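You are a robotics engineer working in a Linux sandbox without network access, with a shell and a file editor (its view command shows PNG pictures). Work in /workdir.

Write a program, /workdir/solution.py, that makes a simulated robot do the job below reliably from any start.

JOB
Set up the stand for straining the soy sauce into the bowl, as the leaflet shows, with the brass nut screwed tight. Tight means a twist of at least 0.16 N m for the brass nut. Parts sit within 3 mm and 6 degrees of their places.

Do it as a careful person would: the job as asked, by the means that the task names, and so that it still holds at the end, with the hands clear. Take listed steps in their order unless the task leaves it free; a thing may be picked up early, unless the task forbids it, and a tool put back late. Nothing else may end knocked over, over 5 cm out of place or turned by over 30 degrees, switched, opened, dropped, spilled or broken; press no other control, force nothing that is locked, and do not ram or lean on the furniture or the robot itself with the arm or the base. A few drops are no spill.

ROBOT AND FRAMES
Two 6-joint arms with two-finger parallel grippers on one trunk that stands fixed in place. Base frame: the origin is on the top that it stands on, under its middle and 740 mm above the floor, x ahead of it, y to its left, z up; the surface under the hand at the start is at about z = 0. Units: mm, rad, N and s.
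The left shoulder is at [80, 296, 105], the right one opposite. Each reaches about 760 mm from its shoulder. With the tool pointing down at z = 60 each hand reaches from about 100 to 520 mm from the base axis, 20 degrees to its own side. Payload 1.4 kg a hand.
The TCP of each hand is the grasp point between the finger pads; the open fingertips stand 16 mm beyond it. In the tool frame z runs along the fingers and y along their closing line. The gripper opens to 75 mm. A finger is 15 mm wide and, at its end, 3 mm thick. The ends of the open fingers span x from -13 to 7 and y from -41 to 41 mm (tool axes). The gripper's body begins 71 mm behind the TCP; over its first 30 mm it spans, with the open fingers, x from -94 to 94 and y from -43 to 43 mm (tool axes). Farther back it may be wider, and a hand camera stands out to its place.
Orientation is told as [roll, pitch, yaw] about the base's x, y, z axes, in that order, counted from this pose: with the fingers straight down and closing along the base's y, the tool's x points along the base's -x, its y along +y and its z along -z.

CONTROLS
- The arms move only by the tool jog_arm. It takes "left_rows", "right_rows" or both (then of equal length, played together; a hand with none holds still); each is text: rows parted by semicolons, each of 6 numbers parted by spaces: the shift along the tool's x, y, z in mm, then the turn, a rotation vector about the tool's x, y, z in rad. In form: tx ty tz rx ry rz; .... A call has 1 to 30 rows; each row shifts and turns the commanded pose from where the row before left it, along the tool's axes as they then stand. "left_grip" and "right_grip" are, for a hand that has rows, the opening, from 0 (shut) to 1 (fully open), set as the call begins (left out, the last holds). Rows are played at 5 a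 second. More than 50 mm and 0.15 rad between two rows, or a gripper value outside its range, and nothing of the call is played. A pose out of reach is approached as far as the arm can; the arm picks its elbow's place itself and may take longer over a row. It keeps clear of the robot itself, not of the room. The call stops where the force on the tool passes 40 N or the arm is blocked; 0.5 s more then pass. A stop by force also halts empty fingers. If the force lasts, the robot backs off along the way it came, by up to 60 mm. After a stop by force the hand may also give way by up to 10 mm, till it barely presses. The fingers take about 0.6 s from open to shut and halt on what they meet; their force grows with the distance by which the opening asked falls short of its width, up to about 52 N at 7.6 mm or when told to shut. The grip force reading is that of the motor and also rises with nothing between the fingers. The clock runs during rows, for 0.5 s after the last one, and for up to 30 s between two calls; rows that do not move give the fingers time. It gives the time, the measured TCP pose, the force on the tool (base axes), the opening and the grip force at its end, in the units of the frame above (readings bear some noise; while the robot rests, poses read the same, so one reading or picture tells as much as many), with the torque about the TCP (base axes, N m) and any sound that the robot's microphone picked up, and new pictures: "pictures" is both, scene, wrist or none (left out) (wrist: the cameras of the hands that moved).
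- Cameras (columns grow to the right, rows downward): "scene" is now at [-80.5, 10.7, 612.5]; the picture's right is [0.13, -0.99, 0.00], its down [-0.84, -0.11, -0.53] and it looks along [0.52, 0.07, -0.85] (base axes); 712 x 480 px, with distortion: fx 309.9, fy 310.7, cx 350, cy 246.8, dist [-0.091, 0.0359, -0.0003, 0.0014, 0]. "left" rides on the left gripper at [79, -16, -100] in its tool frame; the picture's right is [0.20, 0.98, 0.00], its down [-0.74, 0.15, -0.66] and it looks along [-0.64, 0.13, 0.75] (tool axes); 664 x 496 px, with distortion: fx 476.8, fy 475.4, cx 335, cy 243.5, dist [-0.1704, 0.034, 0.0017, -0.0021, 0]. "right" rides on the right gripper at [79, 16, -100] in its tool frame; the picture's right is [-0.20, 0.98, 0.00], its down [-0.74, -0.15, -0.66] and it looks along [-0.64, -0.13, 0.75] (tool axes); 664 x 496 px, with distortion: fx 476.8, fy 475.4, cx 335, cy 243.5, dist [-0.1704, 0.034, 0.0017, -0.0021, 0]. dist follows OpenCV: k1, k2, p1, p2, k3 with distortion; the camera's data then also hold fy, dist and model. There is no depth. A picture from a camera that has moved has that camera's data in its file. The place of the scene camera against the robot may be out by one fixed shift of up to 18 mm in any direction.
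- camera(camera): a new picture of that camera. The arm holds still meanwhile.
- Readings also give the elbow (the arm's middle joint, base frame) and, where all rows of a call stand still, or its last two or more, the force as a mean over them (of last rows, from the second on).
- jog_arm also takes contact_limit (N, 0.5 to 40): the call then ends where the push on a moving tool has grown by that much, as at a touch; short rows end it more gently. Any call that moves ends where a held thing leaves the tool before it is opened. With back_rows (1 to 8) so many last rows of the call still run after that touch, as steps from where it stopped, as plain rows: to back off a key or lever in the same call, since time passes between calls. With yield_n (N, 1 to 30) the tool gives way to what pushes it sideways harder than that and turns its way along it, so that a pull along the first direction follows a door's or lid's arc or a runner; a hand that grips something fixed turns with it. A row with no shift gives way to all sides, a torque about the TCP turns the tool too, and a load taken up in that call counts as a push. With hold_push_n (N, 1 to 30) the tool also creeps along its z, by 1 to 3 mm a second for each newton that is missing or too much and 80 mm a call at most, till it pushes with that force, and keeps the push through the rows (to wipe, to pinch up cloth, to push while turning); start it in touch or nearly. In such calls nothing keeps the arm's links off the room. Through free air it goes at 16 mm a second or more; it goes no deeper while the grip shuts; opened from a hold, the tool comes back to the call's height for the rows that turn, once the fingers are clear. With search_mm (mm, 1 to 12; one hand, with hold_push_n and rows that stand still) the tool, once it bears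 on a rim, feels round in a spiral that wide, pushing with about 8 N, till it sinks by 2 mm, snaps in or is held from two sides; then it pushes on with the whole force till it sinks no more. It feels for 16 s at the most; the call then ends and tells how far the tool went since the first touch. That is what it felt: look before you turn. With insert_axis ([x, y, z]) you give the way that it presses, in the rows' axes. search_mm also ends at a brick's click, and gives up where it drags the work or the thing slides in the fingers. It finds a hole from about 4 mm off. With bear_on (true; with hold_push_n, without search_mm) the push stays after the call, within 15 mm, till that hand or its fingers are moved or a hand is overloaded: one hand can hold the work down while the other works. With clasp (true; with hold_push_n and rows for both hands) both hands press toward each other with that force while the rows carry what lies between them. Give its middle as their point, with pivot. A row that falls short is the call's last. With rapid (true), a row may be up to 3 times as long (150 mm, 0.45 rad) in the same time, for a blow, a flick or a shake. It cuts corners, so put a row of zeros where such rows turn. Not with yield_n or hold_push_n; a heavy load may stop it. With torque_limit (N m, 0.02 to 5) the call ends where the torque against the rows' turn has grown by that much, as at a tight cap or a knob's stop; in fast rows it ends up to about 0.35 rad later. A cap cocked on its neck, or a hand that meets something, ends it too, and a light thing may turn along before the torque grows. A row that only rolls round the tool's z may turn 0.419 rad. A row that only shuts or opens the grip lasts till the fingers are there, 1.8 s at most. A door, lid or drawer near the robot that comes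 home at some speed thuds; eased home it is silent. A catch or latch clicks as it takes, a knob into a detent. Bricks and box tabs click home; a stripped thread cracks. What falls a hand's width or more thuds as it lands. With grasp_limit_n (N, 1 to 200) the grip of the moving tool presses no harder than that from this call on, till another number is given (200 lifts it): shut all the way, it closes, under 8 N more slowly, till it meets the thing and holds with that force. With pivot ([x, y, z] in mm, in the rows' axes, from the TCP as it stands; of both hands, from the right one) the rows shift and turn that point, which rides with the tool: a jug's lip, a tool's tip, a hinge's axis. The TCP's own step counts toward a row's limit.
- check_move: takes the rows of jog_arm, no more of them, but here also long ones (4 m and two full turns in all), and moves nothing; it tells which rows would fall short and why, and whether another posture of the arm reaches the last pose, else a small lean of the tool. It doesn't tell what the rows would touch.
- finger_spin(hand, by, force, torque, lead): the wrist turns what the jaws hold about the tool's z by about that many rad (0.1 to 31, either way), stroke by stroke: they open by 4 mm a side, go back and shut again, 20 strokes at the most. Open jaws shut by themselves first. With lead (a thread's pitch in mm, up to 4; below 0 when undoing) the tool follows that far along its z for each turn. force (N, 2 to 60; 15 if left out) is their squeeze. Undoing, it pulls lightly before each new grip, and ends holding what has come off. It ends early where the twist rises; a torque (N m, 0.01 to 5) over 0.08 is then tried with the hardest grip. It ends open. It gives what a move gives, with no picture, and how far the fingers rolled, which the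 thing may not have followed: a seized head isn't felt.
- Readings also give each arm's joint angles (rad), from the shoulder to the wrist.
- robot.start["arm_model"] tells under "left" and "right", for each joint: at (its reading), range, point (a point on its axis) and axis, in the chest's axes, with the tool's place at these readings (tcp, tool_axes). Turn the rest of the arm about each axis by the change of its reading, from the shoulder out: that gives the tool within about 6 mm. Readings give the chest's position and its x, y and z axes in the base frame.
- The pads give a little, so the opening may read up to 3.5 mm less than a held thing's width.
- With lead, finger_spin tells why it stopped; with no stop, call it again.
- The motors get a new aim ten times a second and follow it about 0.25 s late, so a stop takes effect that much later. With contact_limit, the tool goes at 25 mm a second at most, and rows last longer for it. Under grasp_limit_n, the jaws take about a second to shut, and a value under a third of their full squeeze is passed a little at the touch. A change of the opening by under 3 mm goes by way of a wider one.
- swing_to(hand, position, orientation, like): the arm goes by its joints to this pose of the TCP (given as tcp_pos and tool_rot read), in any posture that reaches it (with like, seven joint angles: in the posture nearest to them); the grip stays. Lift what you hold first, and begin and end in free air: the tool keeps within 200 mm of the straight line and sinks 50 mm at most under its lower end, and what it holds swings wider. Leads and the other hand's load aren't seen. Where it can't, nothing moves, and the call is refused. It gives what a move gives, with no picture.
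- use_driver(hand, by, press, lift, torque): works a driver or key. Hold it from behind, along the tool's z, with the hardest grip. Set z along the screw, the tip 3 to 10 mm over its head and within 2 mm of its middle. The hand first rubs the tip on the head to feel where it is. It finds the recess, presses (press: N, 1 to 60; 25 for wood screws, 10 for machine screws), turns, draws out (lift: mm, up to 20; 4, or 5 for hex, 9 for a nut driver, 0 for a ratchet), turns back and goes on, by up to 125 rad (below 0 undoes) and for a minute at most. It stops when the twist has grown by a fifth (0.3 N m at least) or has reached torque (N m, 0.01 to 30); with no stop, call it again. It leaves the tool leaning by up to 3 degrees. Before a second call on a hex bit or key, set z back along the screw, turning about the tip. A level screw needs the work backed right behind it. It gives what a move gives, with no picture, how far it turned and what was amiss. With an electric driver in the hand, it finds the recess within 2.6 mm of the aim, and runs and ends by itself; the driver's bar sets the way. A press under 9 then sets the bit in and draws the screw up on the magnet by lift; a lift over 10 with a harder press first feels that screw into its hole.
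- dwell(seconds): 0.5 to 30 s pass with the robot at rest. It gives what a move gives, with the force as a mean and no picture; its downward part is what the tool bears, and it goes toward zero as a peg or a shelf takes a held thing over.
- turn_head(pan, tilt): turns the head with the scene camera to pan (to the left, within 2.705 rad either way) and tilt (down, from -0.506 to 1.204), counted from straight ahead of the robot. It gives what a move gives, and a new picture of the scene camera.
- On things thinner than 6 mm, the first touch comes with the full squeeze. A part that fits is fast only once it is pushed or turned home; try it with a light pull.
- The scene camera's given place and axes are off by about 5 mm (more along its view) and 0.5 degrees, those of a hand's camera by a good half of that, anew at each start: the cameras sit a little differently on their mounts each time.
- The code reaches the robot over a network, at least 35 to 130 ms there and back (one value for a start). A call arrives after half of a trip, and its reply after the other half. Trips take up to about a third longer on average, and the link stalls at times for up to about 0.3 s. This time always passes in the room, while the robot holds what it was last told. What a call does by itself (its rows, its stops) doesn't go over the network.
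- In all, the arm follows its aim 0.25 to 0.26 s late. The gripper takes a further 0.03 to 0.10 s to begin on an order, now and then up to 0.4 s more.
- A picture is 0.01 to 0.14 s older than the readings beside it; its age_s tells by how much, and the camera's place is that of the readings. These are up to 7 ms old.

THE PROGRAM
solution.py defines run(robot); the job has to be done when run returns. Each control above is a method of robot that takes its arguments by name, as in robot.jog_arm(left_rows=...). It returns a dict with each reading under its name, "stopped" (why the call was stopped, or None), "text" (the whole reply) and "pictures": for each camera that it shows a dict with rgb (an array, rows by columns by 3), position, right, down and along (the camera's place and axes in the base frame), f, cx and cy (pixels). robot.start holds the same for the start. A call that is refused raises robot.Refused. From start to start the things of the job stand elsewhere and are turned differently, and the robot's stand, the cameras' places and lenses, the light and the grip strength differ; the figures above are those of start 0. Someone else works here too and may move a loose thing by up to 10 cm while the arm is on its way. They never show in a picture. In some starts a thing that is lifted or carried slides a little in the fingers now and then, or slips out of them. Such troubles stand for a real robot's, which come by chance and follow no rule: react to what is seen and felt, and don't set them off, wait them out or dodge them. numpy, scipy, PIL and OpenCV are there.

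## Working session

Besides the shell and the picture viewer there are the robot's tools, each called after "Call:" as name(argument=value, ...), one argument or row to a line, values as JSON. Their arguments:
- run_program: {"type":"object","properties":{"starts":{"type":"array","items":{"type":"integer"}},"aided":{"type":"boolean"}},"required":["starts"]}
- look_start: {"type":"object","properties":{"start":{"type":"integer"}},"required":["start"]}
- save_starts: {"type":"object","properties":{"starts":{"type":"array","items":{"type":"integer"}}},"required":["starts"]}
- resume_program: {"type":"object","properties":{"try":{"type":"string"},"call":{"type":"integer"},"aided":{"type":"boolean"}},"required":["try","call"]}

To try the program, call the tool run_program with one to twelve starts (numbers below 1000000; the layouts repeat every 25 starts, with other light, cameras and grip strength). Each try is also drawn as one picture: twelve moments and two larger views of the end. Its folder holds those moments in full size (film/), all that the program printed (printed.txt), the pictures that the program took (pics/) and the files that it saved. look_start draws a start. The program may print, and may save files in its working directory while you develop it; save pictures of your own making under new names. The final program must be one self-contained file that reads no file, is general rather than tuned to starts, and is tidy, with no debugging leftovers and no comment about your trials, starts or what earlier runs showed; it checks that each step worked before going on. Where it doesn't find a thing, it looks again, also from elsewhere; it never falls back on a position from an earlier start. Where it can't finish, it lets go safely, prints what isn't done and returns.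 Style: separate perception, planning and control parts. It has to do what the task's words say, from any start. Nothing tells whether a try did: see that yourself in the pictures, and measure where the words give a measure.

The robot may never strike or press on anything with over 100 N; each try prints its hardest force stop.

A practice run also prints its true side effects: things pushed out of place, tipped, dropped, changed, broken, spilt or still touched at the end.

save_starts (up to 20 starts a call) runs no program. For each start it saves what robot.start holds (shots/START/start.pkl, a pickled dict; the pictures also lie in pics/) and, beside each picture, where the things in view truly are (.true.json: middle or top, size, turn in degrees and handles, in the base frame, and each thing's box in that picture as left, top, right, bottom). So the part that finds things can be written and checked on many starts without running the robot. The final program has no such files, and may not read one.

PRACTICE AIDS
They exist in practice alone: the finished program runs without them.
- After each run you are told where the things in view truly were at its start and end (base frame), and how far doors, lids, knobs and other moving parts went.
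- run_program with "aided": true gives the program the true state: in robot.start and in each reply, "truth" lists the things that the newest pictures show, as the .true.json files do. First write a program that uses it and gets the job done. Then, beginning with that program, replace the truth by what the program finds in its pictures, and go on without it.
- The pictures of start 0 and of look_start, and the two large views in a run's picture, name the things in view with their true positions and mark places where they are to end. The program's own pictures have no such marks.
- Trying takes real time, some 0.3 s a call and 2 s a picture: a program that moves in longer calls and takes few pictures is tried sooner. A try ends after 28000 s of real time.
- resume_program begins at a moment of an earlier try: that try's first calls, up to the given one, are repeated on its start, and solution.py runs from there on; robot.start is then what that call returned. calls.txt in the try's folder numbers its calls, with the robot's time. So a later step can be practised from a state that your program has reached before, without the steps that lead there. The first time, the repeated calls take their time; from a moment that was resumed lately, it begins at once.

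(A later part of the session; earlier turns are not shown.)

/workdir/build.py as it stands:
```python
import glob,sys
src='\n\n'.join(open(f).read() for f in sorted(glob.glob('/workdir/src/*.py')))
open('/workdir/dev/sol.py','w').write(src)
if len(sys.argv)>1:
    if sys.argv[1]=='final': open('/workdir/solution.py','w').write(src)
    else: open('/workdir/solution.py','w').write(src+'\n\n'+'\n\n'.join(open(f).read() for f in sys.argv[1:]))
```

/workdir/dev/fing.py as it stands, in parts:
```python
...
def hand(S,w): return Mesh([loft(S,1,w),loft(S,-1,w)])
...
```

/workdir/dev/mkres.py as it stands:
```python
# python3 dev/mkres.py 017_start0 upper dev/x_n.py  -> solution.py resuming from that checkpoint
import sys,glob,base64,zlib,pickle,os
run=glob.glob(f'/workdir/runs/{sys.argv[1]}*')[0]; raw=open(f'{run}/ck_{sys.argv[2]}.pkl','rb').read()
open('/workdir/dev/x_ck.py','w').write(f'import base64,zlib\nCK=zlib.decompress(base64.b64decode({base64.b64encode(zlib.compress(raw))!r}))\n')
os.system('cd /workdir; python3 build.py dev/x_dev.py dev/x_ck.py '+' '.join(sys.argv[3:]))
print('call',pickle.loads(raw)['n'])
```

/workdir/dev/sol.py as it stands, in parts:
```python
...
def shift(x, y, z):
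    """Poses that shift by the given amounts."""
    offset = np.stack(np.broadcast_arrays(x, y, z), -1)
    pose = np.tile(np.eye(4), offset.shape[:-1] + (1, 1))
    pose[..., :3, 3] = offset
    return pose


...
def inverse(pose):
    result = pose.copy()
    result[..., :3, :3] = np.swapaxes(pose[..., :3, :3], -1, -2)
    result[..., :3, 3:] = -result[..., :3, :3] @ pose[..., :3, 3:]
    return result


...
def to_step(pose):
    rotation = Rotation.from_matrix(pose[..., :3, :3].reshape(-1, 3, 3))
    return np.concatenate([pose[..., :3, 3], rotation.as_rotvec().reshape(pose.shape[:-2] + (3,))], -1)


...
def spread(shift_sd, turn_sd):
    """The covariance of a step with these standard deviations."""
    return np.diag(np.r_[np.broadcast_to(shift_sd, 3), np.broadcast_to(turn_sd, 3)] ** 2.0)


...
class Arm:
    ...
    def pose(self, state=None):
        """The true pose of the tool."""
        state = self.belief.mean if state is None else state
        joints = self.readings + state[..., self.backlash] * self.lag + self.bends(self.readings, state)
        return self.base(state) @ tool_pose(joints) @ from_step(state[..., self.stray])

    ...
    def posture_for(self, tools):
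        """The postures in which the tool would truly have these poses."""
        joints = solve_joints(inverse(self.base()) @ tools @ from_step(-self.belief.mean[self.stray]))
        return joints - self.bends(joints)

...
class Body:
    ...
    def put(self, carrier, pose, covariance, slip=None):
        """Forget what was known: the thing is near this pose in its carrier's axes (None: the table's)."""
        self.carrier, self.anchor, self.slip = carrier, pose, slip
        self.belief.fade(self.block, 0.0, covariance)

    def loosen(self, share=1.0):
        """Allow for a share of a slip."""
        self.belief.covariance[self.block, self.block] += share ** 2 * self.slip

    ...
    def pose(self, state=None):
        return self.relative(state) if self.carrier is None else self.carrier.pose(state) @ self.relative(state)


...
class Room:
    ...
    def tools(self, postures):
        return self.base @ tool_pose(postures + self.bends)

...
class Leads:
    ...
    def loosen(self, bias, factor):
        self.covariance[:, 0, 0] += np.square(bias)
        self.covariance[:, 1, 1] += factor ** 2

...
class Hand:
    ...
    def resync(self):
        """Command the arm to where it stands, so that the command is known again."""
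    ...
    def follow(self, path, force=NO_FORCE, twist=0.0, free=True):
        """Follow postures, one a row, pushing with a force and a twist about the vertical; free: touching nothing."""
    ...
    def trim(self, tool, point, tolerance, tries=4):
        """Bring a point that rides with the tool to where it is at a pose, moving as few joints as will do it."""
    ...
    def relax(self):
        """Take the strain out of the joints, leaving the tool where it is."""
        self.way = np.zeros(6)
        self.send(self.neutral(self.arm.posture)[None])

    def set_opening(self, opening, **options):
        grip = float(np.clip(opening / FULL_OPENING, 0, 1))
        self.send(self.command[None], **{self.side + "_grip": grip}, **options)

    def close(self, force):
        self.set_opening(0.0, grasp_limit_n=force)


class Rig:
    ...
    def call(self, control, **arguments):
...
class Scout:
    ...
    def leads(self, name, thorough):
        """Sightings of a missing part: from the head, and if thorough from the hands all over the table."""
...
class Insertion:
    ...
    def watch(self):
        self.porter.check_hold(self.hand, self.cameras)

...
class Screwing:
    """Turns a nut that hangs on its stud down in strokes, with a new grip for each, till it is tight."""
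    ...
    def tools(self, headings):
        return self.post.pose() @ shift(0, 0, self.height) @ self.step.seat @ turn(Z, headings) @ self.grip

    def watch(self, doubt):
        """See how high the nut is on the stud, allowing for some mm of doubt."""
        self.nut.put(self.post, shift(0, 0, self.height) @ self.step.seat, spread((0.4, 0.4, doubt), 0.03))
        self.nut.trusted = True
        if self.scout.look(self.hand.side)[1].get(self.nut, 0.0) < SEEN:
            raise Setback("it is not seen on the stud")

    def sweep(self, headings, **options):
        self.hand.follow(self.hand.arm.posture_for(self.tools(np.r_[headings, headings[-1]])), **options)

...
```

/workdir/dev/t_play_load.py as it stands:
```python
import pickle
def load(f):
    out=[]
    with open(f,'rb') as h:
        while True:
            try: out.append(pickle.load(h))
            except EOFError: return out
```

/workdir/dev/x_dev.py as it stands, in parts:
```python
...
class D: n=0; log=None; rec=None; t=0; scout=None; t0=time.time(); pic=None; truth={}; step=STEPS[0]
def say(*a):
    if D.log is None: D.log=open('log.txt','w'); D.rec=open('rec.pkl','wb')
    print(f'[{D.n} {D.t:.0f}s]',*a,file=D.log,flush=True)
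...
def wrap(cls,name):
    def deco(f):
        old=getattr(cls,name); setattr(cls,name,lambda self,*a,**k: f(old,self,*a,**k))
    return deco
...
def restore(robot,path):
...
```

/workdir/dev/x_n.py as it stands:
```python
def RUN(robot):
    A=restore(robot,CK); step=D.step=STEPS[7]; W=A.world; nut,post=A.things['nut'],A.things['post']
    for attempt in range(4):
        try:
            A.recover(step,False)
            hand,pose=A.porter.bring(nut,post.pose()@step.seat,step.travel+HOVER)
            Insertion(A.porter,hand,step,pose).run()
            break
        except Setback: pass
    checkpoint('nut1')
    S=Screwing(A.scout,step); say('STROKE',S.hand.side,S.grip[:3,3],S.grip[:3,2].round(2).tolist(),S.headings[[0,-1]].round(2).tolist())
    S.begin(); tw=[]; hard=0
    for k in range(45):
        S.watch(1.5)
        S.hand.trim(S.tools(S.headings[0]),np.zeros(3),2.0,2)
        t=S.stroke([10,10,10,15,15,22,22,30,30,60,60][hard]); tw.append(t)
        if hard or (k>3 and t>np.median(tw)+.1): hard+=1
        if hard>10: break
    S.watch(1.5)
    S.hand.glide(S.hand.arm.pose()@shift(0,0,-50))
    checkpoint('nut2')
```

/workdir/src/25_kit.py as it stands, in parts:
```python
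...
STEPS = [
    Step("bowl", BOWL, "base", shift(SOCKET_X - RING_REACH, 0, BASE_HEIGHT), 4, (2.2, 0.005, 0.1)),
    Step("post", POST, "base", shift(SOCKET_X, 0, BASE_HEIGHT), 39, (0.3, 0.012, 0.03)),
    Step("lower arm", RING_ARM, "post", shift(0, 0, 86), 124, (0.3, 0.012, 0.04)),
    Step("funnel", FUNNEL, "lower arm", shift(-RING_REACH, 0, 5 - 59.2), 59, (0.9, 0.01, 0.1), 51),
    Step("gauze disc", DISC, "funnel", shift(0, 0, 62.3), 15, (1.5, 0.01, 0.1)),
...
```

```bash
cd /workdir; cut -c1-190 runs/021_start0/log.txt | grep -v "  reg" | sed -n 12,48p;  cut -c1-170 runs/021_start0/log.txt | grep -E "sweep|NUT|STOP|SOUND" | tail -n +1 | awk '{$2="";print}' | cut -c1-140
```

```text
[420 715s] glide left [ 0.  0. 30.] err [-0.5  0.  -0.8 -2.9  0.7  0.9] F [-1.2, -1.6, -4.9] 28.7
[421 715s] hold nut True tcp [-3.7 -6.3 20. ] z [0.35, 0.64, -0.68] | off [-190.3  255.6 -174.3] [ 9.  -3.6] yaw -117
[422 722s] travel left 3 [-0.54, 0.13, 1.32, 0.91, 0.02, -0.04] short [-3.4  4.7  7.8 -3.2  6.  -4.3]
[423 722s] SLIP nut
[423 722s] SLIP upper arm
[423 722s] hold nut True tcp [ -7.1 -12.5  20.9] z [0.36, 0.71, -0.6] | off [ 4.3 -1.2 33. ] [ 92.7 -25.8] yaw -1596
[424 724s] opening right 75.0 -> 75.0 0.0
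[425 729s] travel right 2 [0.58, -0.15, 2.43, -0.64, 0.47, -1.86] short [-5.   0.5  2.9 -6.4  6.9 -5.4]
[425 729s] aim right [430.2  70.4 230.8] dir [-0.16, 0.98, -0.1] range 219
[426 729s] SLIP nut
[426 729s] RELOCATE nut True [-1.3 -1.5  0.1 20.5 12.6  0.8]
[426 729s] hold nut True tcp [-3.7 -6.2 19.7] z [0.36, 0.65, -0.67] | off [ 1.5  1.8 34.7] [ -9.2 -21.4] yaw -1596
[427 733s] travel right 2 [1.26, -0.13, 2.35, -0.46, -0.99, -1.65] short [  5.7   0.3  -8.3   6.1 -13.4   6.2]
[427 733s] aim right [430.2  70.4 230.8] dir [0.57, 0.81, -0.11] range 274
[428 733s] SLIP spacer
[428 733s] hold nut True tcp [-3.6 -5.9 19.5] z [0.35, 0.65, -0.68] | off [ 1.5  2.4 34. ] [-13.9 -14. ] yaw -1593
[428 733s] LINEUP (0, 0)
[429 737s] swoop err [ 1.  -0.2 -0.4] [ 1.2 -5.6  4.3] bias [ 1.7 -4.5  4.6  3.  -5.6  2.7] f [1.68, 0.87, 0.98, 1.19, 1.09, 1.01]
[431 737s] hold nut True tcp [-3.5 -5.9 20.1] z [0.35, 0.65, -0.68] | off [ 1.1  0.2 23. ] [-0.   7.5] yaw -1559
[432 741s] swoop err [ 0.3 -0.8 -0.3] [-3.8 -3.1 -0.4] bias [ 2.  -3.2  0.9  7.6 -5.1  3.5] f [1.68, 0.86, 0.97, 1.17, 1.1, 1.0]
[434 741s] hold nut True tcp [-3.4 -5.8 20.1] z [0.35, 0.64, -0.68] | off [ 0.  -0.6 19.9] [-1.1  6.1] yaw -1565
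[435 746s] swoop err [0.1 0.1 2.3] [-5.  -7.3  1.1] bias [ 2.  -3.2  0.9  7.6 -5.1  3.5] f [1.68, 0.86, 0.97, 1.17, 1.1, 1.0]
[437 746s] hold nut True tcp [-3.4 -5.7 20.1] z [0.35, 0.65, -0.68] | off [ 0.   0.2 11.2] [-5.7  4.6] yaw -1569
[439 750s] opening left 46.6 -> 47.0 0.0
[440 751s] glide left [-32.5  18.4  33.2] err [ 0.6 -0.3  0.8 -0.7 -1.6  1.1] F [0.9, 1.4, -3.4] 47.0
[440 751s] CHECKPOINT nut1 440
[440 751s] STROKE left [-7.9  0.  19.3] [0.87, 0.0, -0.5] [-6.02, -7.68]
[441 757s] travel right 2 [0.0, -0.6, 1.45, 0.7, 0.0, 0.0] short [10.  -2.5 -0.4  3.3 -2.1 -1.6]
[442 758s] opening left 46.6 -> 47.0 0.1
[443 761s] travel left 2 [-0.9, 0.17, 1.31, 1.1, 0.91, -0.89] short [-3.4 -3.4  7.1 -0.4  4.6 -5.1]
[444 761s] NUT [-0.28, 0.08, 7.52] [4.2 3.7] hand err [-40.9 -10.6  28.8  -0.3   0.8  -2.7]
[445 764s] glide left [ 40.9  10.6 -28.8] err [  1.1  -0.1   2.1  -6.1 -11.1   4.4] F [-0.5, -1.5, 2.6] 47.0
[446 764s] NUT [-0.29, 0.55, 7.8] [-17.3  -7.1] hand err [  0.9  -0.3   1.7  -4.5 -10.5   2.4]
[446 764s] trim 0 err [ 0.9 -0.3  1.7] [ -4.5 -10.5   2.4] bias [-2.2 -2.2  6.3  2.6 -0.5 -2.4] f [1.68, 0.86, 0.84, 1.04, 1.17, 1.02]
[447 768s] opening left 0.0 -> 29.5 10.7
[448 772s] sweep -7.68 err [-0.6 -1.4  0.4 -6.8  5.8 10.2] F [-6.8, -0.7, -0.3] M [-0.01, 0.01, 0.1] 29.5 10.9
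[450 774s] opening left 46.6 -> 46.7 0.1
[444  NUT [-0.28, 0.08, 7.52] [4.2 3.7] hand err [-40.9 -10.6 28.8 -0.3 0.8 -2.7]
[446  NUT [-0.29, 0.55, 7.8] [-17.3 -7.1] hand err [ 0.9 -0.3 1.7 -4.5 -10.5 2.4]
[448  sweep -7.68 err [-0.6 -1.4 0.4 -6.8 5.8 10.2] F [-6.8, -0.7, -0.3] M [-0.01, 0.01, 0.1] 29.5 10.9
[451  sweep -6.02 err [-0.9 -0.7 -0.7 5.2 -0.9 -6.5] F [-3.1, 6.9, -5.0] M [-0.1, -0.02, -0.06] 46.7 0.0
[452  NUT [-0.26, 0.46, 7.65] [-20.2 -12.1] hand err [ -0.7 -2.1 -0.6 14.8 0.8 -15.5]
[455  sweep -7.68 err [-0.3 -1.5 -0.4 -9.3 11.6 8.3] F [-5.5, -1.9, -0.3] M [0.0, -0.02, 0.14] 29.5 10.4
[458  sweep -6.02 err [ 0.7 -1.3 0.7 0.4 -2.9 -3.1] F [-2.8, 6.5, -4.2] M [-0.08, 0.01, -0.08] 46.8 0.0
[459  NUT [-0.23, 0.25, 7.17] [-18.4 -8.4] hand err [ 0.5 -1. 1.2 1.9 -2.5 -3. ]
[461  sweep -7.68 err [-0.5 -1.8 0.2 -6.2 13. 12.1] F [-6.0, -0.9, 0.2] M [0.05, -0.04, 0.11] 29.2 8.9
[464  sweep -6.02 err [ 0.3 0.7 -0.3 2.2 -1. -1.6] F [-2.4, 5.9, -5.3] M [-0.05, 0.0, -0.07] 46.1 0.1
[465  NUT [-0.18, 0.37, 6.92] [-19.5 -12.3] hand err [ 0. 0.3 -0.1 3.9 -1.3 -2. ]
[467  sweep -7.68 err [-0.1 -1.7 -0.8 -4.7 19.4 10.4] F [-6.6, -2.2, -1.0] M [0.02, -0.07, 0.12] 29.0 8.7
[470  sweep -6.02 err [ 0.6 -0. -0.3 -0.4 -0.5 1.7] F [-1.7, 6.6, -4.5] M [-0.09, -0.02, -0.13] 47.0 0.0
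[471  NUT [-0.22, 0.47, 6.61] [-19.2 -13.8] hand err [ 0.4 -0.2 -0.3 0.6 -0.1 1. ]
[473  sweep -7.68 err [-0.4 -2.5 -1. -4.3 14.9 10.1] F [-6.1, -2.5, 0.1] M [-0.01, -0.03, 0.06] 28.9 12.3
[476  sweep -6.02 err [-1.1 -1. 0.4 -5.4 -0.3 1.8] F [-2.5, 5.7, -4.4] M [-0.07, -0.03, -0.09] 46.5 0.1
[477  NUT [-0.19, 0.3, 6.19] [-10.8 -4.9] hand err [-1.3 -0.5 0.8 -4.9 -0.1 2. ]
[479  sweep -7.68 err [-0.7 -1.5 -1.7 -2. 9.7 8. ] F [-6.3, -2.8, 0.1] M [0.02, -0.02, 0.1] 28.9 9.4
[482  sweep -6.02 err [ 0.3 -0.1 -0.2 0.3 0.5 1.7] F [-3.0, 6.1, -4.8] M [-0.08, 0.03, -0.08] 47.0 0.0
[483  NUT [-0.18, 0.42, 5.97] [-17.5 -11.7] hand err [ 0.1 -0.1 -0.2 0.9 1.1 1.6]
[485  sweep -7.68 err [ -0.6 -2.1 -1.2 -11.5 10.6 5. ] F [-5.9, -2.7, 0.4] M [0.03, -0.04, 0.1] 29.0 12.6
[488  sweep -6.02 err [-0.4 0.9 -0.1 1.2 -4.3 -0.2] F [-2.9, 6.8, -5.4] M [-0.02, -0.03, -0.09] 46.5 0.0
[489  NUT [-0.22, 0.31, 5.67] [-23.5 -16.8] hand err [-0.2 0.6 0.1 1.5 -3.5 -0.8]
[491  sweep -7.68 err [ -0.2 -2.5 -0.9 -10.6 11.6 5.8] F [-6.4, -2.8, 0.6] M [0.01, -0.06, 0.1] 28.7 11.9
[494  sweep -6.02 err [ 0.2 -0.8 0.9 0.2 2.2 -0.7] F [-3.5, 6.7, -5.1] M [-0.05, -0.01, -0.1] 46.5 0.0
[495  NUT [-0.16, 0.42, 5.24] [-11.2 -7. ] hand err [ 0.1 -1.2 1.1 0.7 2.2 -1.2]
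[497  sweep -7.68 err [-0.4 -2.4 -0.8 -8.5 12.9 7.4] F [-7.0, -2.9, 0.9] M [0.01, 0.0, 0.11] 28.8 11.9
[500  sweep -6.02 err [ 0.4 0.4 -0.5 0.6 2.8 -2.7] F [-2.9, 6.0, -4.8] M [-0.1, 0.03, -0.11] 46.9 0.1
[501  NUT [-0.21, 0.25, 4.97] [-19.9 -13.2] hand err [ 0.4 0.5 -0.1 1.2 2.9 -2.6]
[503  sweep -7.68 err [-0.4 -2.7 -1.7 -5.6 13.4 7.8] F [-6.1, -3.0, 0.4] M [0.0, -0.03, 0.12] 28.8 11.9
[506  sweep -6.02 err [-1.1 0.7 -0.9 2.6 -3. -1.9] F [-3.1, 6.4, -4.8] M [-0.02, 0.0, -0.08] 46.8 0.1
[507  NUT [-0.15, 0.36, 4.83] [-24.4 -14.6] hand err [-1.3 1. -0.8 3.4 -2.7 -1.6]
[509  sweep -7.68 err [-0.2 -2.3 -0.7 -7. 21.8 6.6] F [-6.2, -1.7, -0.5] M [0.02, -0.06, 0.07] 29.0 12.1
[512  sweep -6.02 err [ 0.6 -1.2 0.4 -2.1 0.3 2. ] F [-3.3, 5.0, -4.0] M [-0.05, 0.0, -0.07] 46.4 0.1
[513  NUT [-0.2, 0.3, 4.31] [-16.4 -10. ] hand err [ 0.5 -1. 0.9 -1.4 0.7 1.8]
[515  sweep -7.68 err [ -0.3 -3.1 0.1 -13.4 13.2 3.4] F [-6.6, -3.0, -0.2] M [0.05, -0.04, 0.13] 28.9 12.4
[518  sweep -6.02 err [ 0.7 -0.4 -0.9 -0.4 -0.1 -3.2] F [-2.6, 6.4, -4.8] M [-0.06, -0.05, -0.08] 46.8 0.0
[519  NUT [-0.14, 0.41, 4.03] [-15.5 -11.9] hand err [ 0.4 -0.3 -0.4 0.1 -0.1 -3.3]
[521  sweep -7.68 err [-0.4 -2.7 -1.8 -3.1 15.7 10.7] F [-7.0, -3.2, -0.3] M [0.01, -0.03, 0.09] 28.9 12.6
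[524  sweep -6.02 err [-1.1 0.4 0.2 2.9 -0.7 5.4] F [-3.6, 6.6, -4.4] M [-0.05, -0.01, -0.08] 46.7 0.0
[525  NUT [-0.17, 0.18, 3.71] [-16.7 -11.5] hand err [-1.1 0.8 0.7 3.1 -0.4 5.1]
[527  sweep -7.68 err [ -0.7 -1.9 -0.2 -14.3 8.5 5.9] F [-6.4, -2.2, 0.5] M [0.04, -0.02, 0.1] 28.8 12.3
[530  sweep -6.02 err [ 0.4 0.2 0.1 0.6 -0.4 -6. ] F [-3.4, 6.0, -4.5] M [-0.08, -0.04, -0.07] 46.8 0.0
[531  NUT [-0.13, 0.45, 3.52] [-17.9 -13.1] hand err [ 0.2 0.1 0.3 1.2 -0. -6.2]
[533  sweep -7.68 err [ -0.4 -3. 0.4 -13.8 18.5 6.5] F [-5.8, -2.6, -0.1] M [0.07, -0.06, 0.08] 28.6 11.3
[536  sweep -6.02 err [ 0.7 -0. -0.1 -1.6 1. 2.3] F [-2.3, 7.1, -5.3] M [-0.05, -0.03, -0.08] 46.7 0.0
[537  NUT [-0.18, 0.27, 3.11] [-18.3 -14.5] hand err [ 0.7 -0.2 0.4 -1.8 1.2 1.8]
[539  sweep -7.68 err [-0.3 -2.9 -0.9 -9. 15.2 7.8] F [-6.9, -3.0, 0.6] M [0.03, 0.02, 0.11] 28.7 12.4
[542  sweep -6.02 err [ 0.2 -0. 0.6 -3.2 0.9 2.4] F [-2.3, 6.8, -5.0] M [-0.11, -0.02, -0.12] 46.8 0.0
[543  NUT [-0.13, 0.35, 2.78] [-12.1 -8. ] hand err [ 0. 0.1 1. -2.8 0.8 2.5]
[545  sweep -7.68 err [-0.5 -2.3 -0.7 -4.6 12. 7.5] F [-7.3, -3.4, 0.2] M [0.05, -0.08, 0.11] 29.0 6.2
[548  sweep -6.02 err [-1. 0. -0.3 -0.7 1.7 -0.6] F [-2.5, 6.7, -4.4] M [-0.05, -0.04, -0.07] 46.8 0.1
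[549  NUT [-0.13, 0.15, 2.43] [-12. -6.8] hand err [-1.1 0.3 0.1 -0.1 2.4 -0.4]
[551  sweep -7.68 err [ 0.3 -2.1 -0.9 -6.2 14.7 6.4] F [-7.2, -2.7, -0.2] M [0.04, -0.05, 0.12] 28.9 9.7
[554  sweep -6.02 err [ 0.9 0.5 -0.5 -1.2 -6.9 0.5] F [-2.1, 6.5, -5.2] M [-0.06, -0.01, -0.08] 46.9 0.0
[555  NUT [-0.14, 0.4, 2.23] [-17.1 -17.1] hand err [ 0.8 0.1 -0.3 -1.3 -6.3 -0. ]
[557  sweep -7.68 err [-0.2 -3.7 -0.8 -5.2 18. 7.1] F [-6.3, -3.0, 0.5] M [0.03, -0.03, 0.1] 28.7 11.8
[560  sweep -6.02 err [-1.2 -0.6 -0. -1.3 -0.6 -4. ] F [-2.6, 5.9, -4.2] M [-0.08, -0.01, -0.06] 46.7 0.0
[561  NUT [-0.17, 0.19, 1.93] [-18.4 -13. ] hand err [-1.1 -0.5 0.3 -1.7 0.1 -4. ]
[563  sweep -7.68 err [ 0.3 -2. -1.2 -4. 20.5 7.9] F [-5.9, -3.9, 0.5] M [0.01, -0.07, 0.09] 29.0 9.0
[566  sweep -6.02 err [0. 1.4 0.5 0.4 6.5 6.3] F [-3.2, 6.9, -4.3] M [-0.05, -0.02, -0.1] 46.7 0.1
[567  NUT [-0.12, 0.28, 1.46] [-9.9 -6.6] hand err [-0.2 1.6 1. 0.6 6.7 6.2]
[569  sweep -7.68 err [ -0.3 -3.1 0.1 -16.4 10.3 1.8] F [-6.4, -1.7, -0.3] M [0.01, -0.09, 0.08] 28.8 11.9
[572  sweep -6.02 err [ 1. -0.9 -0.2 -0.7 -5.2 -4.3] F [-3.3, 6.3, -4.6] M [-0.06, -0.04, -0.08] 46.7 0.1
[573  NUT [-0.17, 0.23, 1.27] [-22.3 -17.1] hand err [ 0.3 -0.7 0.1 -1.4 -5.3 -4.2]
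[575  sweep -7.68 err [-0.3 -3.3 -0.9 -5.2 18.2 5.1] F [-7.1, -2.7, -0.4] M [0.03, -0.02, 0.11] 29.1 12.6
[578  sweep -6.02 err [ 0.7 -0.4 -0.1 1.2 5.3 2.4] F [-2.2, 6.6, -4.3] M [-0.07, -0.04, -0.1] 46.6 0.0
[579  NUT [-0.1, 0.4, 0.95] [-16.4 -9.5] hand err [ 0.2 -0.7 0.1 1.3 5. 2. ]
[581  sweep -7.68 err [-0.3 -2.9 -0.7 -5. 13.7 1.9] F [-6.4, -2.4, -0.2] M [0.05, -0.05, 0.07] 28.8 11.9
[584  sweep -6.02 err [ 0.2 0.2 1.2 -0.2 -1.5 -1. ] F [-3.1, 6.1, -4.3] M [-0.03, 0.0, -0.11] 46.9 0.0
[585  NUT [-0.19, 0.2, 0.47] [-13.8 -8.2] hand err [ 0.3 0. 1.6 -0.3 -1.7 -1.6]
[587  sweep -7.68 err [ 0.4 -2.2 -1.2 0.2 11.5 8.8] F [-6.1, -2.3, 0.2] M [0.04, -0.05, 0.21] 29.5 9.5
[590  sweep -6.02 err [-0.8 0.6 -1. 4.3 -0.9 0.6] F [-2.0, 7.0, -4.5] M [-0.02, 0.01, -0.06] 46.6 0.1
[591  NUT [-0.16, 0.19, 0.4] [-17.7 -18.7] hand err [-1.3 1.9 -1.1 3.1 -2.5 0.8]
[594  sweep -7.68 err [-0.4 -2.5 -2.2 -6.1 12.3 8.5] F [-5.2, -3.1, 0.6] M [0.0, -0.05, 0.18] 29.3 7.9
[597  sweep -6.02 err [ 0.5 0.2 -0.4 -2.3 3.3 -4.4] F [-3.4, 6.4, -5.3] M [-0.03, 0.0, -0.1] 46.2 0.0
[598  NUT [-0.13, 0.17, 0.35] [-19.4 -13.7] hand err [ 0.2 -0.2 -0.3 -2.8 1.6 -4.7]
[600  sweep -7.68 err [ 1.2 -3.5 -1.7 -3. 20.7 4.2] F [-6.8, -2.9, -0.1] M [0.02, -0.05, 0.21] 29.3 9.2
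[603  sweep -6.02 err [-0.3 -0.8 0.3 -1.2 -0.5 -2.8] F [-2.8, 6.3, -4.1] M [-0.06, -0.01, -0.08] 46.6 0.1
[604  NUT [0.16, -0.65, 0.35] [-18.6 -20.4] hand err [-0.7 -0.3 0. -1.4 -2. -2.5]
[606  sweep -7.68 err [ 0.2 3.8 -1.2 9.7 22. 23.5] F [-6.9, -0.5, 0.1] M [0.06, -0.13, 0.17] 28.8 11.1
[609  sweep -6.02 err [ 0.2 0.3 -0.2 -1.1 1.5 1.9] F [-2.3, 6.8, -4.0] M [-0.05, -0.03, -0.12] 46.4 0.1
[610  NUT [-0.16, -0.08, 0.23] [-18.4 -16.9] hand err [-0. 1.2 -0.2 -2.2 -0.7 1.7]
[612  sweep -7.68 err [ 0.7 -4. -2. -5.6 12.6 8.7] F [-6.7, -3.2, -0.1] M [0.07, -0.07, 0.24] 28.9 13.9
[615  sweep -6.02 err [-0.3 -0. -0. 0.7 -0.2 1.7] F [-2.8, 6.2, -5.1] M [-0.02, -0.01, -0.06] 47.0 0.2
[616  NUT [0.2, -0.73, 0.33] [-16.4 -22.9] hand err [-0.7 0.5 -0.4 -0.5 -1.7 2. ]
[618  sweep -7.68 err [-0. 0.9 -1.7 0.1 13.2 15.7] F [-6.7, -1.0, 0.0] M [0.05, -0.15, 0.15] 29.2 21.6
[621  sweep -6.02 err [-0.8 -0.3 0.4 -4.9 -3.9 -2. ] F [-2.2, 6.8, -4.0] M [-0.08, -0.03, -0.09] 46.3 0.1
[622  NUT [-0.12, 0.08, 0.39] [-18.7 -15.7] hand err [-1.3 0.4 -0. -6.3 -4.6 -1.5]
[624  sweep -7.68 err [ 0.4 -0.3 -0.8 -0.4 18.6 15.9] F [-5.9, -2.0, 0.1] M [0.03, -0.03, 0.2] 29.1 22.3
[627  sweep -6.02 err [ 0.3 0.1 -0.3 2.6 5. -0.6] F [-4.2, 7.0, -4.2] M [-0.08, 0.02, -0.13] 46.0 0.0
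[628  NUT [-0.08, 0.13, 0.42] [-22.3 -14.4] hand err [-0.5 1.4 -0.6 1.8 3.8 0.2]
[630  sweep -7.68 err [ 0.3 0.7 -1.3 2.3 19.2 18. ] F [-6.6, -2.3, 0.3] M [0.08, -0.1, 0.18] 29.2 30.5
[633  sweep -6.02 err [-0.1 -0. -0.5 2.3 1.2 -1.6] F [-2.9, 6.2, -4.8] M [-0.08, 0.0, -0.09] 47.3 0.1
[634  NUT [-0.1, 0.08, 0.32] [-19. -15.6] hand err [-0.5 0.4 -0.4 0.9 -0.4 -1.5]
[636  sweep -7.68 err [ 0.3 -0.5 -0.9 3.4 17.6 17.3] F [-6.1, -1.8, 0.4] M [0.1, -0.05, 0.23] 29.0 30.9
[639  sweep -6.02 err [ 0.6 0.1 1.3 -1.2 -1.6 1.8] F [-2.8, 6.2, -3.8] M [-0.12, 0.04, -0.06] 47.2 0.0
[640  NUT [-0.1, 0.1, 0.26] [-15.3 -10. ] hand err [ 0.1 0.9 1.3 -2.7 -2.5 2. ]
[642  sweep -7.68 err [ 0.2 -0.6 0. 4.5 18.1 25.8] F [-6.3, -2.5, -0.7] M [0.21, -0.05, 0.48] 28.8 51.9
[645  sweep -6.02 err [-1.1 -0.4 0.6 -4. -2.6 -0.5] F [-3.5, 6.8, -4.5] M [-0.05, -0.03, -0.05] 46.8 0.0
[646  NUT [-0.08, -0.01, 0.16] [-3.3 -5.9] hand err [-1.4 0.7 0.7 -6.2 -4. -0.6]
[648  STOPPED stopped in row 21 (left hand): the held thing left the tool; the commanded pose is now the measured one
self.sweep(self.headings,  free=False)
old(self,h,**k);  s=self.hand.side; say('sweep',round(h[-1],2),'err',err(self.hand,self.tools(h[-1])),'F',r[s+'_force'],'M',r[s+'_moment'],s
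File  line 2435, in sweep
```

```bash
cd /workdir; sed -n 165,182p runs/021_start0/calls.txt | cut -c1-150; sed -n 583,588p runs/021_start0/calls.txt | cut -c1-150; cd dev; python3 show.py 021_start0 444 585 646 423
```

```text
165 303.8 s jog_arm
166 303.9 s camera
167 304.5 s camera
168 307.2 s jog_arm
169 307.3 s camera
170 307.9 s camera
171 310.7 s jog_arm
172 310.8 s camera
173 311.6 s camera
174 317.8 s jog_arm
175 318.6 s jog_arm
176 318.6 s camera
177 319.4 s camera
178 325.8 s jog_arm
179 326.6 s jog_arm
180 326.7 s camera
181 327.7 s camera
182 330.8 s jog_arm
583 1093.5 s jog_arm
584 1098.3 s jog_arm
585 1098.4 s camera
586 1101.3 s jog_arm
587 1106.2 s jog_arm
588 1107.0 s jog_arm
```

View /workdir/view/m1.png

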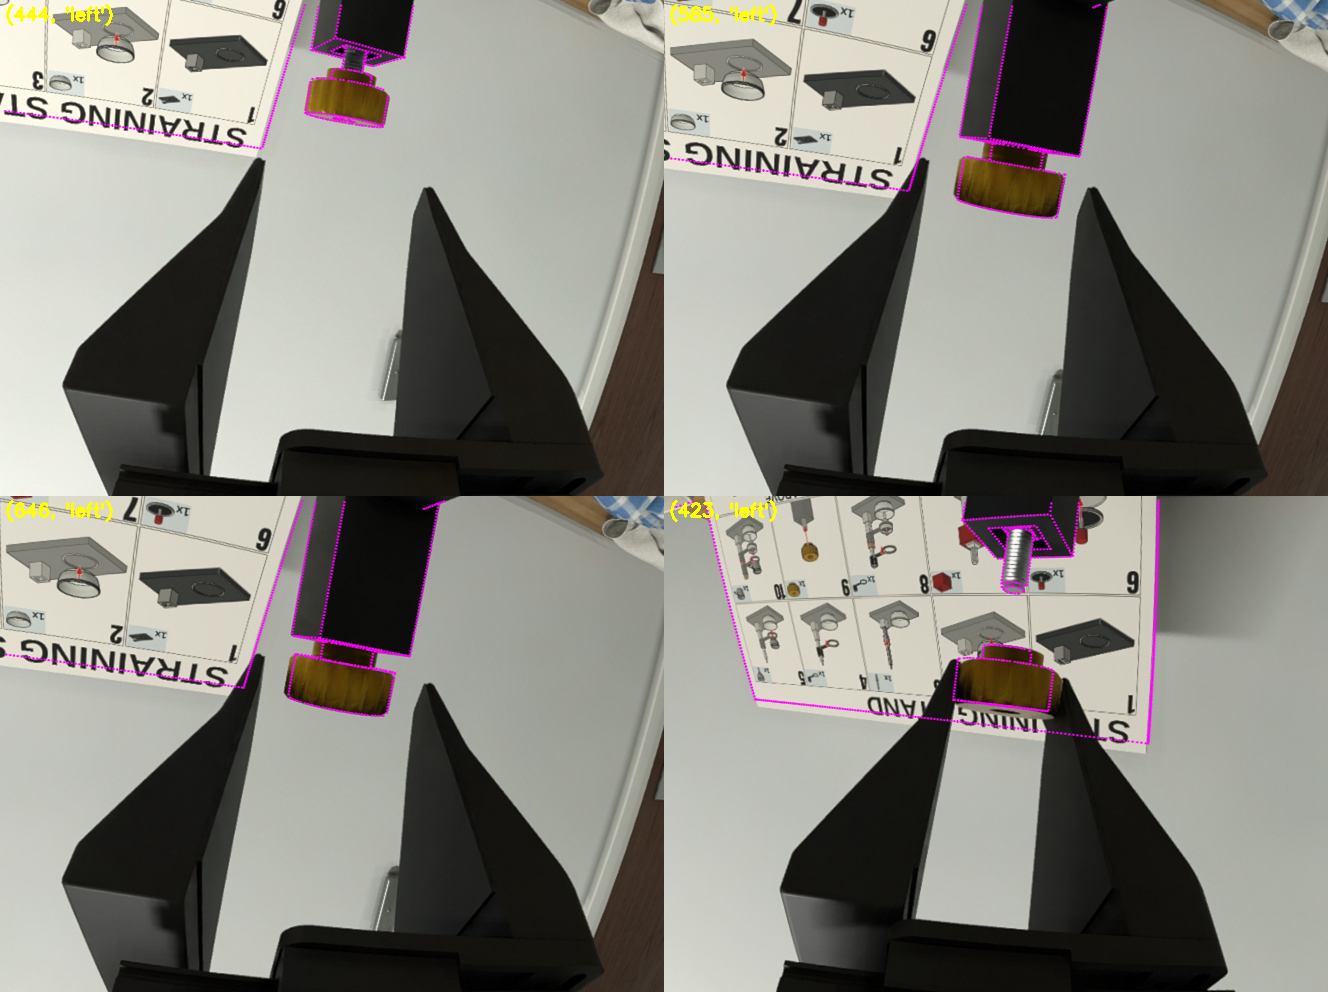

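```bash
cd /workdir; cat > dev/x_t.py <<'EOF'
def RUN(robot):
    A=restore(robot,CK); D.n=585; step=D.step=STEPS[7]; W=A.world; nut,post=A.things['nut'],A.things['post']; rig=A.rig
    rig.call('dwell',seconds=.5)
    for h in rig.hands.values(): h.resync(); h.leads.mean[:,0]=0; h.leads.loosen(.004,0)
    nut.put(post,shift(0,0,.5)@step.seat,spread(1,.03))
    S=Screwing(A.scout,step); hand=S.hand; H=S.headings
    def truth():
        r=rig.call('camera',camera=hand.side); say('TRUE',[(t['name'][-4:],t['yaw'],t['centre']) for t in r.get('truth',[]) if t['name'] in('brass nut','square post')])
    def state(tag):
        r=rig.reply; p=inverse(S.tools(H[0]))@hand.arm.pose(); a=to_step(hand.arm.pose()@inverse(S.tools(H[0])))[5]
        say(tag,f'angle {a:.3f}','M',r['left_moment'],'F',r['left_force'],hand.arm.opening,r['left_gripper_force'])
    def back():
        hand.relax(); hand.set_opening(46); a=to_step(hand.arm.pose()@inverse(S.tools(H[0])))[5]
        S.sweep(H[0]+np.linspace(min(a,-.2),0,2+int(abs(a)/.09))); truth(); S.watch(.5); hand.trim(S.tools(H[0]),np.zeros(3),1.5,2)
    def limited(force,limit,rate,span=1.6):
        hand.close(force); hs=H[0]-np.arange(0,span,rate)
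        send=hand.send; hand.send=lambda c,**k: send(c,torque_limit=limit,**k)
        try: S.sweep(hs,free=False)
        except Setback: pass
        del hand.send
        state(f'LIM {force} {limit} {rate}'); back()
    @wrap(Hand,'resync')
    def _(old,self):
        say('TEXT',rig.reply['text'][:400].replace('\n',' | ')); state('at stop'); old(self)
    truth(); S.watch(1); hand.trim(S.tools(H[0]),np.zeros(3),1.5,2)
    limited(10,.1,.06); limited(10,.1,.06); limited(10,.2,.06); limited(15,.2,.06); limited(15,.3,.06); limited(22,.2,.06); limited(22,.3,.06); limited(30,.3,.06)
    hand.close(30)
    for k in range(1,12):
        hand.follow(hand.arm.posture_for(S.tools(H[0]-np.array([.02*k]))),free=False); state('static')
    rig.call('dwell',seconds=2); state('dwell'); truth()
    for k in range(10,-12,-1):
        hand.follow(hand.arm.posture_for(S.tools(H[0]-np.array([.02*k]))),free=False); state('undo'); truth()
    back()
    limited(30,.4,.06); limited(30,.6,.06); limited(40,.8,.06)
EOF
python3 dev/mkres.py 021_start0 nut1 dev/x_t.py
```

```text
call 440
```

Call:
resume_program(
  try="021_start0",
  call=585,
  aided=true,
)

```text
start 0: the program ran to its end; ended at 1276 s after 129 calls; force stops 0; side effects: none; picture: runs/022_start0/film.png
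truly, at the start (base frame, mm): catch bowl middle [133.0, -111.0, 21.0], turned -105.0 degrees; square post middle [450.0, 235.0, 113.0], turned -90.0 degrees; ring arm middle [359.0, 466.0, 29.0], turned 22.0 degrees; steel funnel middle [465.0, -66.0, 47.0], turned 143.0 degrees; gauze disc middle [451.0, -296.0, 24.0], turned 18.0 degrees; red spacer middle [496.0, 170.0, 10.0], turned -70.0 degrees; ring arm middle [363.0, 315.0, 30.0], turned -90.0 degrees; strainer cup middle [280.0, -116.0, 30.0], turned 90.0 degrees; seed basket middle [240.0, -355.0, 17.0], turned -18.0 degrees; brass nut middle [240.0, 325.0, 17.0], turned 39.0 degrees; teal t-shirt middle [437.0, -435.0, 41.0]; blue board middle [365.0, -180.0, 16.0], turned -90.0 degrees; green board middle [365.0, 320.0, 17.0], turned -90.0 degrees; washing tub middle [445.0, -440.0, 35.0], turned 0.0 degrees; slate base middle [360.0, 70.0, 30.0], turned -90.0 degrees; blue straining cloth middle [591.0, 332.0, 15.0]
truly, at the end (base frame, mm): catch bowl middle [325.0, 70.0, 41.0], turned -74.0 degrees; square post middle [429.0, 70.0, 125.0], turned -90.0 degrees; ring arm middle [366.0, 70.0, 191.0], turned -90.0 degrees; steel funnel middle [326.0, 70.0, 89.0], turned 141.0 degrees; gauze disc middle [326.0, 70.0, 129.0], turned 83.0 degrees; red spacer middle [429.0, 70.0, 160.0], turned 0.0 degrees; ring arm middle [367.0, 70.0, 127.0], turned -90.0 degrees; strainer cup middle [280.0, -116.0, 30.0], turned 90.0 degrees; seed basket middle [240.0, -355.0, 17.0], turned -18.0 degrees; brass nut middle [428.0, 70.0, 223.0], turned -20.0 degrees; slate base middle [360.0, 70.0, 30.0], turned -90.0 degrees; straining stand leaflet middle [620.0, -120.0, 133.0], turned -90.0 degrees; blue board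 middle [365.0, -180.0, 16.0], turned -90.0 degrees; green board middle [365.0, 320.0, 17.0], turned -90.0 degrees; blue straining cloth middle [591.0, 332.0, 15.0]
 + "_rows": ";".join(rows[first:first + 30])}, **options)
  File "solution.py", line 2597, in <lambda>
    old=getattr(cls,name); setattr(cls,name,lambda self,*a,**k: f(old,self,*a,**k))
                                                                ~^^^^^^^^^^^^^^^^^
  File "solution.py", line 2604, in _
    D.n+=1; r=old(self,control,**k); D.t=r.get('t',D.t)
              ~~~^^^^^^^^^^^^^^^^^^
  File "solution.py", line 1953, in call
    raise Setback(f"{control} was refused: {refusal}") from refusal
<run_path>.Setback: jog_arm was refused: row 3 steps farther than a row can; nothing moved

end 714 calls 1276s real 1061s
```

```bash
cd /workdir; cut -c1-420 runs/022_start0/log.txt | grep -E "TRUE|LIM|TEXT|at stop|static|dwell|undo|SOUND|SETB" | awk '{$2="";print}' | cut -c1-330
```

```text
[589  TRUE [('post', -90.0, [429.0, 71.0, 125.0]), (' nut', 24.0, [428.0, 72.0, 223.0])]
[594  LIM 10 0.1 0.06 angle -1.563 M [0.0, -0.09, 0.04] F [-6.8, -1.4, -5.3] 28.9 9.1
[598  TRUE [('post', -90.0, [429.0, 71.0, 125.0]), (' nut', -31.0, [428.0, 71.0, 223.0])]
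[602  TEXT t: 1130.0 | left_tcp_pos: [429.4, 77.1, 224.9] | left_tool_rot: [-0.031, -1.02, 0.229] | left_force: [-3.2, 5.5, 0.4] | left_moment: [0.02, 0.01, -0.06] | left_gripper_width: 29.2 | left_gripper_force: 11.5 | left_joint angles: [0.768, 0.119, 0.0, 1.546, 0.724, 2.342, 0.661] | left_elbow: [95.9, 262.5, 370.5] | right_
[602  at stop angle -0.080 M [0.02, 0.01, -0.06] F [-3.2, 5.5, 0.4] 29.2 11.5
[603  SETBACK the left arm was stopped: stopped in row 4 (left hand): the torque grew by the amount asked; the commanded pose is now the measured one
[603  LIM 10 0.1 0.06 angle -0.064 M [0.12, -0.02, 0.06] F [-0.4, -0.4, 0.0] 29.0 11.2
[607  TRUE [('post', -90.0, [429.0, 70.0, 125.0]), (' nut', -31.0, [428.0, 71.0, 223.0])]
[610  LIM 10 0.2 0.06 angle -1.553 M [0.03, -0.06, 0.09] F [-6.7, -1.6, 0.2] 29.0 8.1
[614  TRUE [('post', -90.0, [429.0, 71.0, 125.0]), (' nut', -32.0, [428.0, 71.0, 223.0])]
[618  LIM 15 0.2 0.06 angle -1.555 M [0.05, -0.09, 0.17] F [-6.6, -2.3, -5.4] 29.2 14.9
[622  TRUE [('post', -90.0, [429.0, 71.0, 125.0]), (' nut', -37.0, [428.0, 71.0, 223.0])]
[625  LIM 15 0.3 0.06 angle -1.549 M [-0.01, -0.04, 0.14] F [-6.8, -2.3, -0.6] 29.2 15.3
[629  TRUE [('post', -90.0, [429.0, 70.0, 125.0]), (' nut', -37.0, [428.0, 71.0, 223.0])]
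[632  LIM 22 0.2 0.06 angle -1.544 M [0.09, -0.06, 0.27] F [-6.2, -1.2, 0.5] 29.1 22.5
[636  TRUE [('post', -90.0, [429.0, 70.0, 125.0]), (' nut', -44.0, [428.0, 70.0, 223.0])]
[639  LIM 22 0.3 0.06 angle -1.536 M [0.07, -0.09, 0.23] F [-6.4, -0.7, -0.3] 29.2 22.5
[643  TRUE [('post', -90.0, [429.0, 70.0, 125.0]), (' nut', -44.0, [428.0, 70.0, 223.0])]
[646  TEXT t: 1234.6 | left_tcp_pos: [432.4, 77.5, 225.0] | left_tool_rot: [-0.066, -1.03, 0.049] | left_force: [-1.2, 1.3, 0.0] | left_moment: [0.17, 0.0, 0.12] | left_gripper_width: 28.6 | left_gripper_force: 27.6 | left_joint angles: [0.71, 0.014, 0.0, 1.7, 0.515, 2.143, 0.436] | left_elbow: [78.5, 285.0, 366.6] | right_tcp_p
[646  at stop angle -0.287 M [0.17, 0.0, 0.12] F [-1.2, 1.3, 0.0] 28.6 27.6
[647  SETBACK the left arm was stopped: stopped in row 7 (left hand): the torque grew by the amount asked; the commanded pose is now the measured one
[647  LIM 30 0.3 0.06 angle -0.280 M [0.15, 0.01, 0.11] F [-0.6, 0.7, 0.9] 28.6 27.5
[651  TRUE [('post', -90.0, [429.0, 70.0, 125.0]), (' nut', -44.0, [428.0, 70.0, 223.0])]
[655  static angle 0.001 M [0.06, -0.01, 0.07] F [2.8, -6.3, 2.8] 28.9 30.0
[656  static angle -0.022 M [0.12, 0.06, 0.24] F [2.8, -7.6, 3.8] 28.9 30.8
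[657  static angle -0.041 M [0.04, 0.06, 0.24] F [4.5, -5.8, 3.5] 28.9 30.3
[658  static angle -0.062 M [0.08, 0.05, 0.23] F [4.1, -6.6, 2.2] 28.9 30.3
[659  static angle -0.080 M [0.07, 0.04, 0.19] F [2.3, -6.3, 2.4] 28.9 30.1
[660  static angle -0.101 M [0.03, 0.02, 0.19] F [4.5, -4.4, 2.6] 28.8 30.2
[661  static angle -0.124 M [0.08, 0.03, 0.16] F [3.7, -6.2, 3.5] 28.7 29.0
[662  static angle -0.144 M [0.06, 0.05, 0.15] F [3.6, -5.6, 3.0] 28.6 28.6
[663  static angle -0.163 M [0.07, 0.02, 0.16] F [3.8, -5.5, 2.9] 28.6 28.6
[664  static angle -0.183 M [0.0, 0.06, 0.18] F [4.1, -4.7, 2.7] 28.5 28.3
[665  static angle -0.204 M [0.04, 0.05, 0.15] F [3.2, -4.7, 2.2] 28.6 28.6
[666  dwell angle -0.210 M [0.06, 0.06, 0.13] F [3.7, -5.3, 2.8] 28.5 28.4
[667  TRUE [('post', -91.0, [430.0, 70.0, 125.0]), (' nut', -45.0, [429.0, 70.0, 223.0])]
[668  undo angle -0.199 M [-0.02, -0.09, -0.16] F [2.7, 3.0, -6.5] 28.6 28.6
[669  TRUE [('post', -90.0, [429.0, 71.0, 125.0]), (' nut', -44.0, [428.0, 71.0, 223.0])]
[670  undo angle -0.185 M [-0.07, -0.03, -0.39] F [-1.2, 6.5, -5.8] 28.5 28.4
[671  TRUE [('post', -89.0, [429.0, 70.0, 125.0]), (' nut', -43.0, [428.0, 71.0, 223.0])]
[672  undo angle -0.174 M [0.0, 0.02, -0.41] F [0.1, 5.5, -4.5] 28.5 28.8
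[673  TRUE [('post', -89.0, [429.0, 70.0, 125.0]), (' nut', -42.0, [428.0, 70.0, 223.0])]
[674  undo angle -0.154 M [-0.01, 0.03, -0.42] F [-0.5, 6.3, -5.2] 28.5 28.3
[675  TRUE [('post', -89.0, [430.0, 70.0, 125.0]), (' nut', -41.0, [429.0, 70.0, 223.0])]
[676  undo angle -0.130 M [-0.02, 0.04, -0.4] F [-0.4, 6.1, -5.5] 28.5 28.6
[677  TRUE [('post', -89.0, [429.0, 70.0, 125.0]), (' nut', -40.0, [429.0, 70.0, 223.0])]
[678  undo angle -0.113 M [-0.08, 0.04, -0.38] F [-0.4, 6.1, -5.0] 28.5 28.1
[679  TRUE [('post', -89.0, [429.0, 70.0, 125.0]), (' nut', -39.0, [429.0, 70.0, 223.0])]
[680  undo angle -0.089 M [-0.01, 0.01, -0.4] F [-0.8, 6.6, -4.7] 28.5 28.1
[681  TRUE [('post', -89.0, [429.0, 70.0, 125.0]), (' nut', -38.0, [429.0, 70.0, 223.0])]
[682  undo angle -0.073 M [-0.04, 0.01, -0.41] F [-0.8, 6.7, -5.9] 28.5 28.5
[683  TRUE [('post', -89.0, [429.0, 70.0, 125.0]), (' nut', -37.0, [429.0, 70.0, 223.0])]
[684  undo angle -0.050 M [-0.05, -0.04, -0.37] F [-1.4, 7.0, -5.2] 28.5 28.2
[685  TRUE [('post', -89.0, [429.0, 70.0, 125.0]), (' nut', -35.0, [429.0, 70.0, 223.0])]
[686  undo angle -0.029 M [-0.01, -0.01, -0.35] F [-1.3, 6.5, -5.0] 28.5 28.2
[687  TRUE [('post', -89.0, [429.0, 70.0, 125.0]), (' nut', -34.0, [429.0, 70.0, 223.0])]
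[688  undo angle -0.008 M [0.0, 0.01, -0.32] F [-1.8, 6.5, -5.2] 28.5 28.3
[689  TRUE [('post', -89.0, [429.0, 70.0, 125.0]), (' nut', -33.0, [429.0, 70.0, 223.0])]
[690  undo angle 0.014 M [-0.04, -0.01, -0.33] F [-1.2, 7.0, -5.6] 28.5 28.0
[691  TRUE [('post', -89.0, [429.0, 70.0, 125.0]), (' nut', -32.0, [429.0, 70.0, 223.0])]
[692  undo angle 0.035 M [0.02, 0.0, -0.31] F [-1.2, 7.0, -5.2] 28.5 28.2
[693  TRUE [('post', -89.0, [429.0, 70.0, 125.0]), (' nut', -31.0, [429.0, 70.0, 223.0])]
[694  undo angle 0.054 M [-0.03, 0.1, -0.34] F [-1.3, 7.1, -4.6] 28.5 27.8
[695  TRUE [('post', -89.0, [429.0, 70.0, 125.0]), (' nut', -29.0, [429.0, 70.0, 223.0])]
[696  undo angle 0.078 M [0.01, -0.01, -0.29] F [-0.2, 7.1, -5.2] 28.5 28.5
[697  TRUE [('post', -89.0, [429.0, 70.0, 125.0]), (' nut', -28.0, [429.0, 70.0, 223.0])]
[698  undo angle 0.094 M [-0.07, 0.06, -0.23] F [-1.7, 8.1, -4.8] 28.5 28.2
[699  TRUE [('post', -89.0, [429.0, 70.0, 125.0]), (' nut', -27.0, [428.0, 70.0, 223.0])]
[700  undo angle 0.124 M [-0.05, 0.02, -0.23] F [-2.0, 7.5, -5.4] 28.5 28.0
[701  TRUE [('post', -89.0, [429.0, 70.0, 125.0]), (' nut', -25.0, [429.0, 70.0, 223.0])]
[702  undo angle 0.140 M [-0.03, 0.07, -0.23] F [-1.0, 6.4, -6.5] 28.5 28.1
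[703  TRUE [('post', -89.0, [429.0, 70.0, 125.0]), (' nut', -25.0, [429.0, 70.0, 223.0])]
[704  undo angle 0.156 M [-0.04, 0.02, -0.21] F [-1.6, 7.3, -6.1] 28.5 28.3
[705  TRUE [('post', -89.0, [429.0, 70.0, 125.0]), (' nut', -24.0, [428.0, 70.0, 223.0])]
[706  undo angle 0.177 M [-0.04, 0.05, -0.22] F [-1.1, 8.7, -6.2] 28.5 28.8
[707  TRUE [('post', -90.0, [429.0, 70.0, 125.0]), (' nut', -22.0, [428.0, 70.0, 223.0])]
[708  undo angle 0.197 M [-0.05, 0.09, -0.19] F [-1.8, 8.2, -5.3] 28.5 28.4
[709  TRUE [('post', -90.0, [429.0, 70.0, 125.0]), (' nut', -21.0, [428.0, 70.0, 223.0])]
[710  undo angle 0.220 M [0.02, -0.02, -0.17] F [-2.1, 7.8, -4.9] 28.5 27.9
[711  TRUE [('post', -90.0, [429.0, 70.0, 125.0]), (' nut', -20.0, [428.0, 70.0, 223.0])]
[714  SETBACK jog_arm was refused: row 3 steps farther than a row can; nothing moved
```

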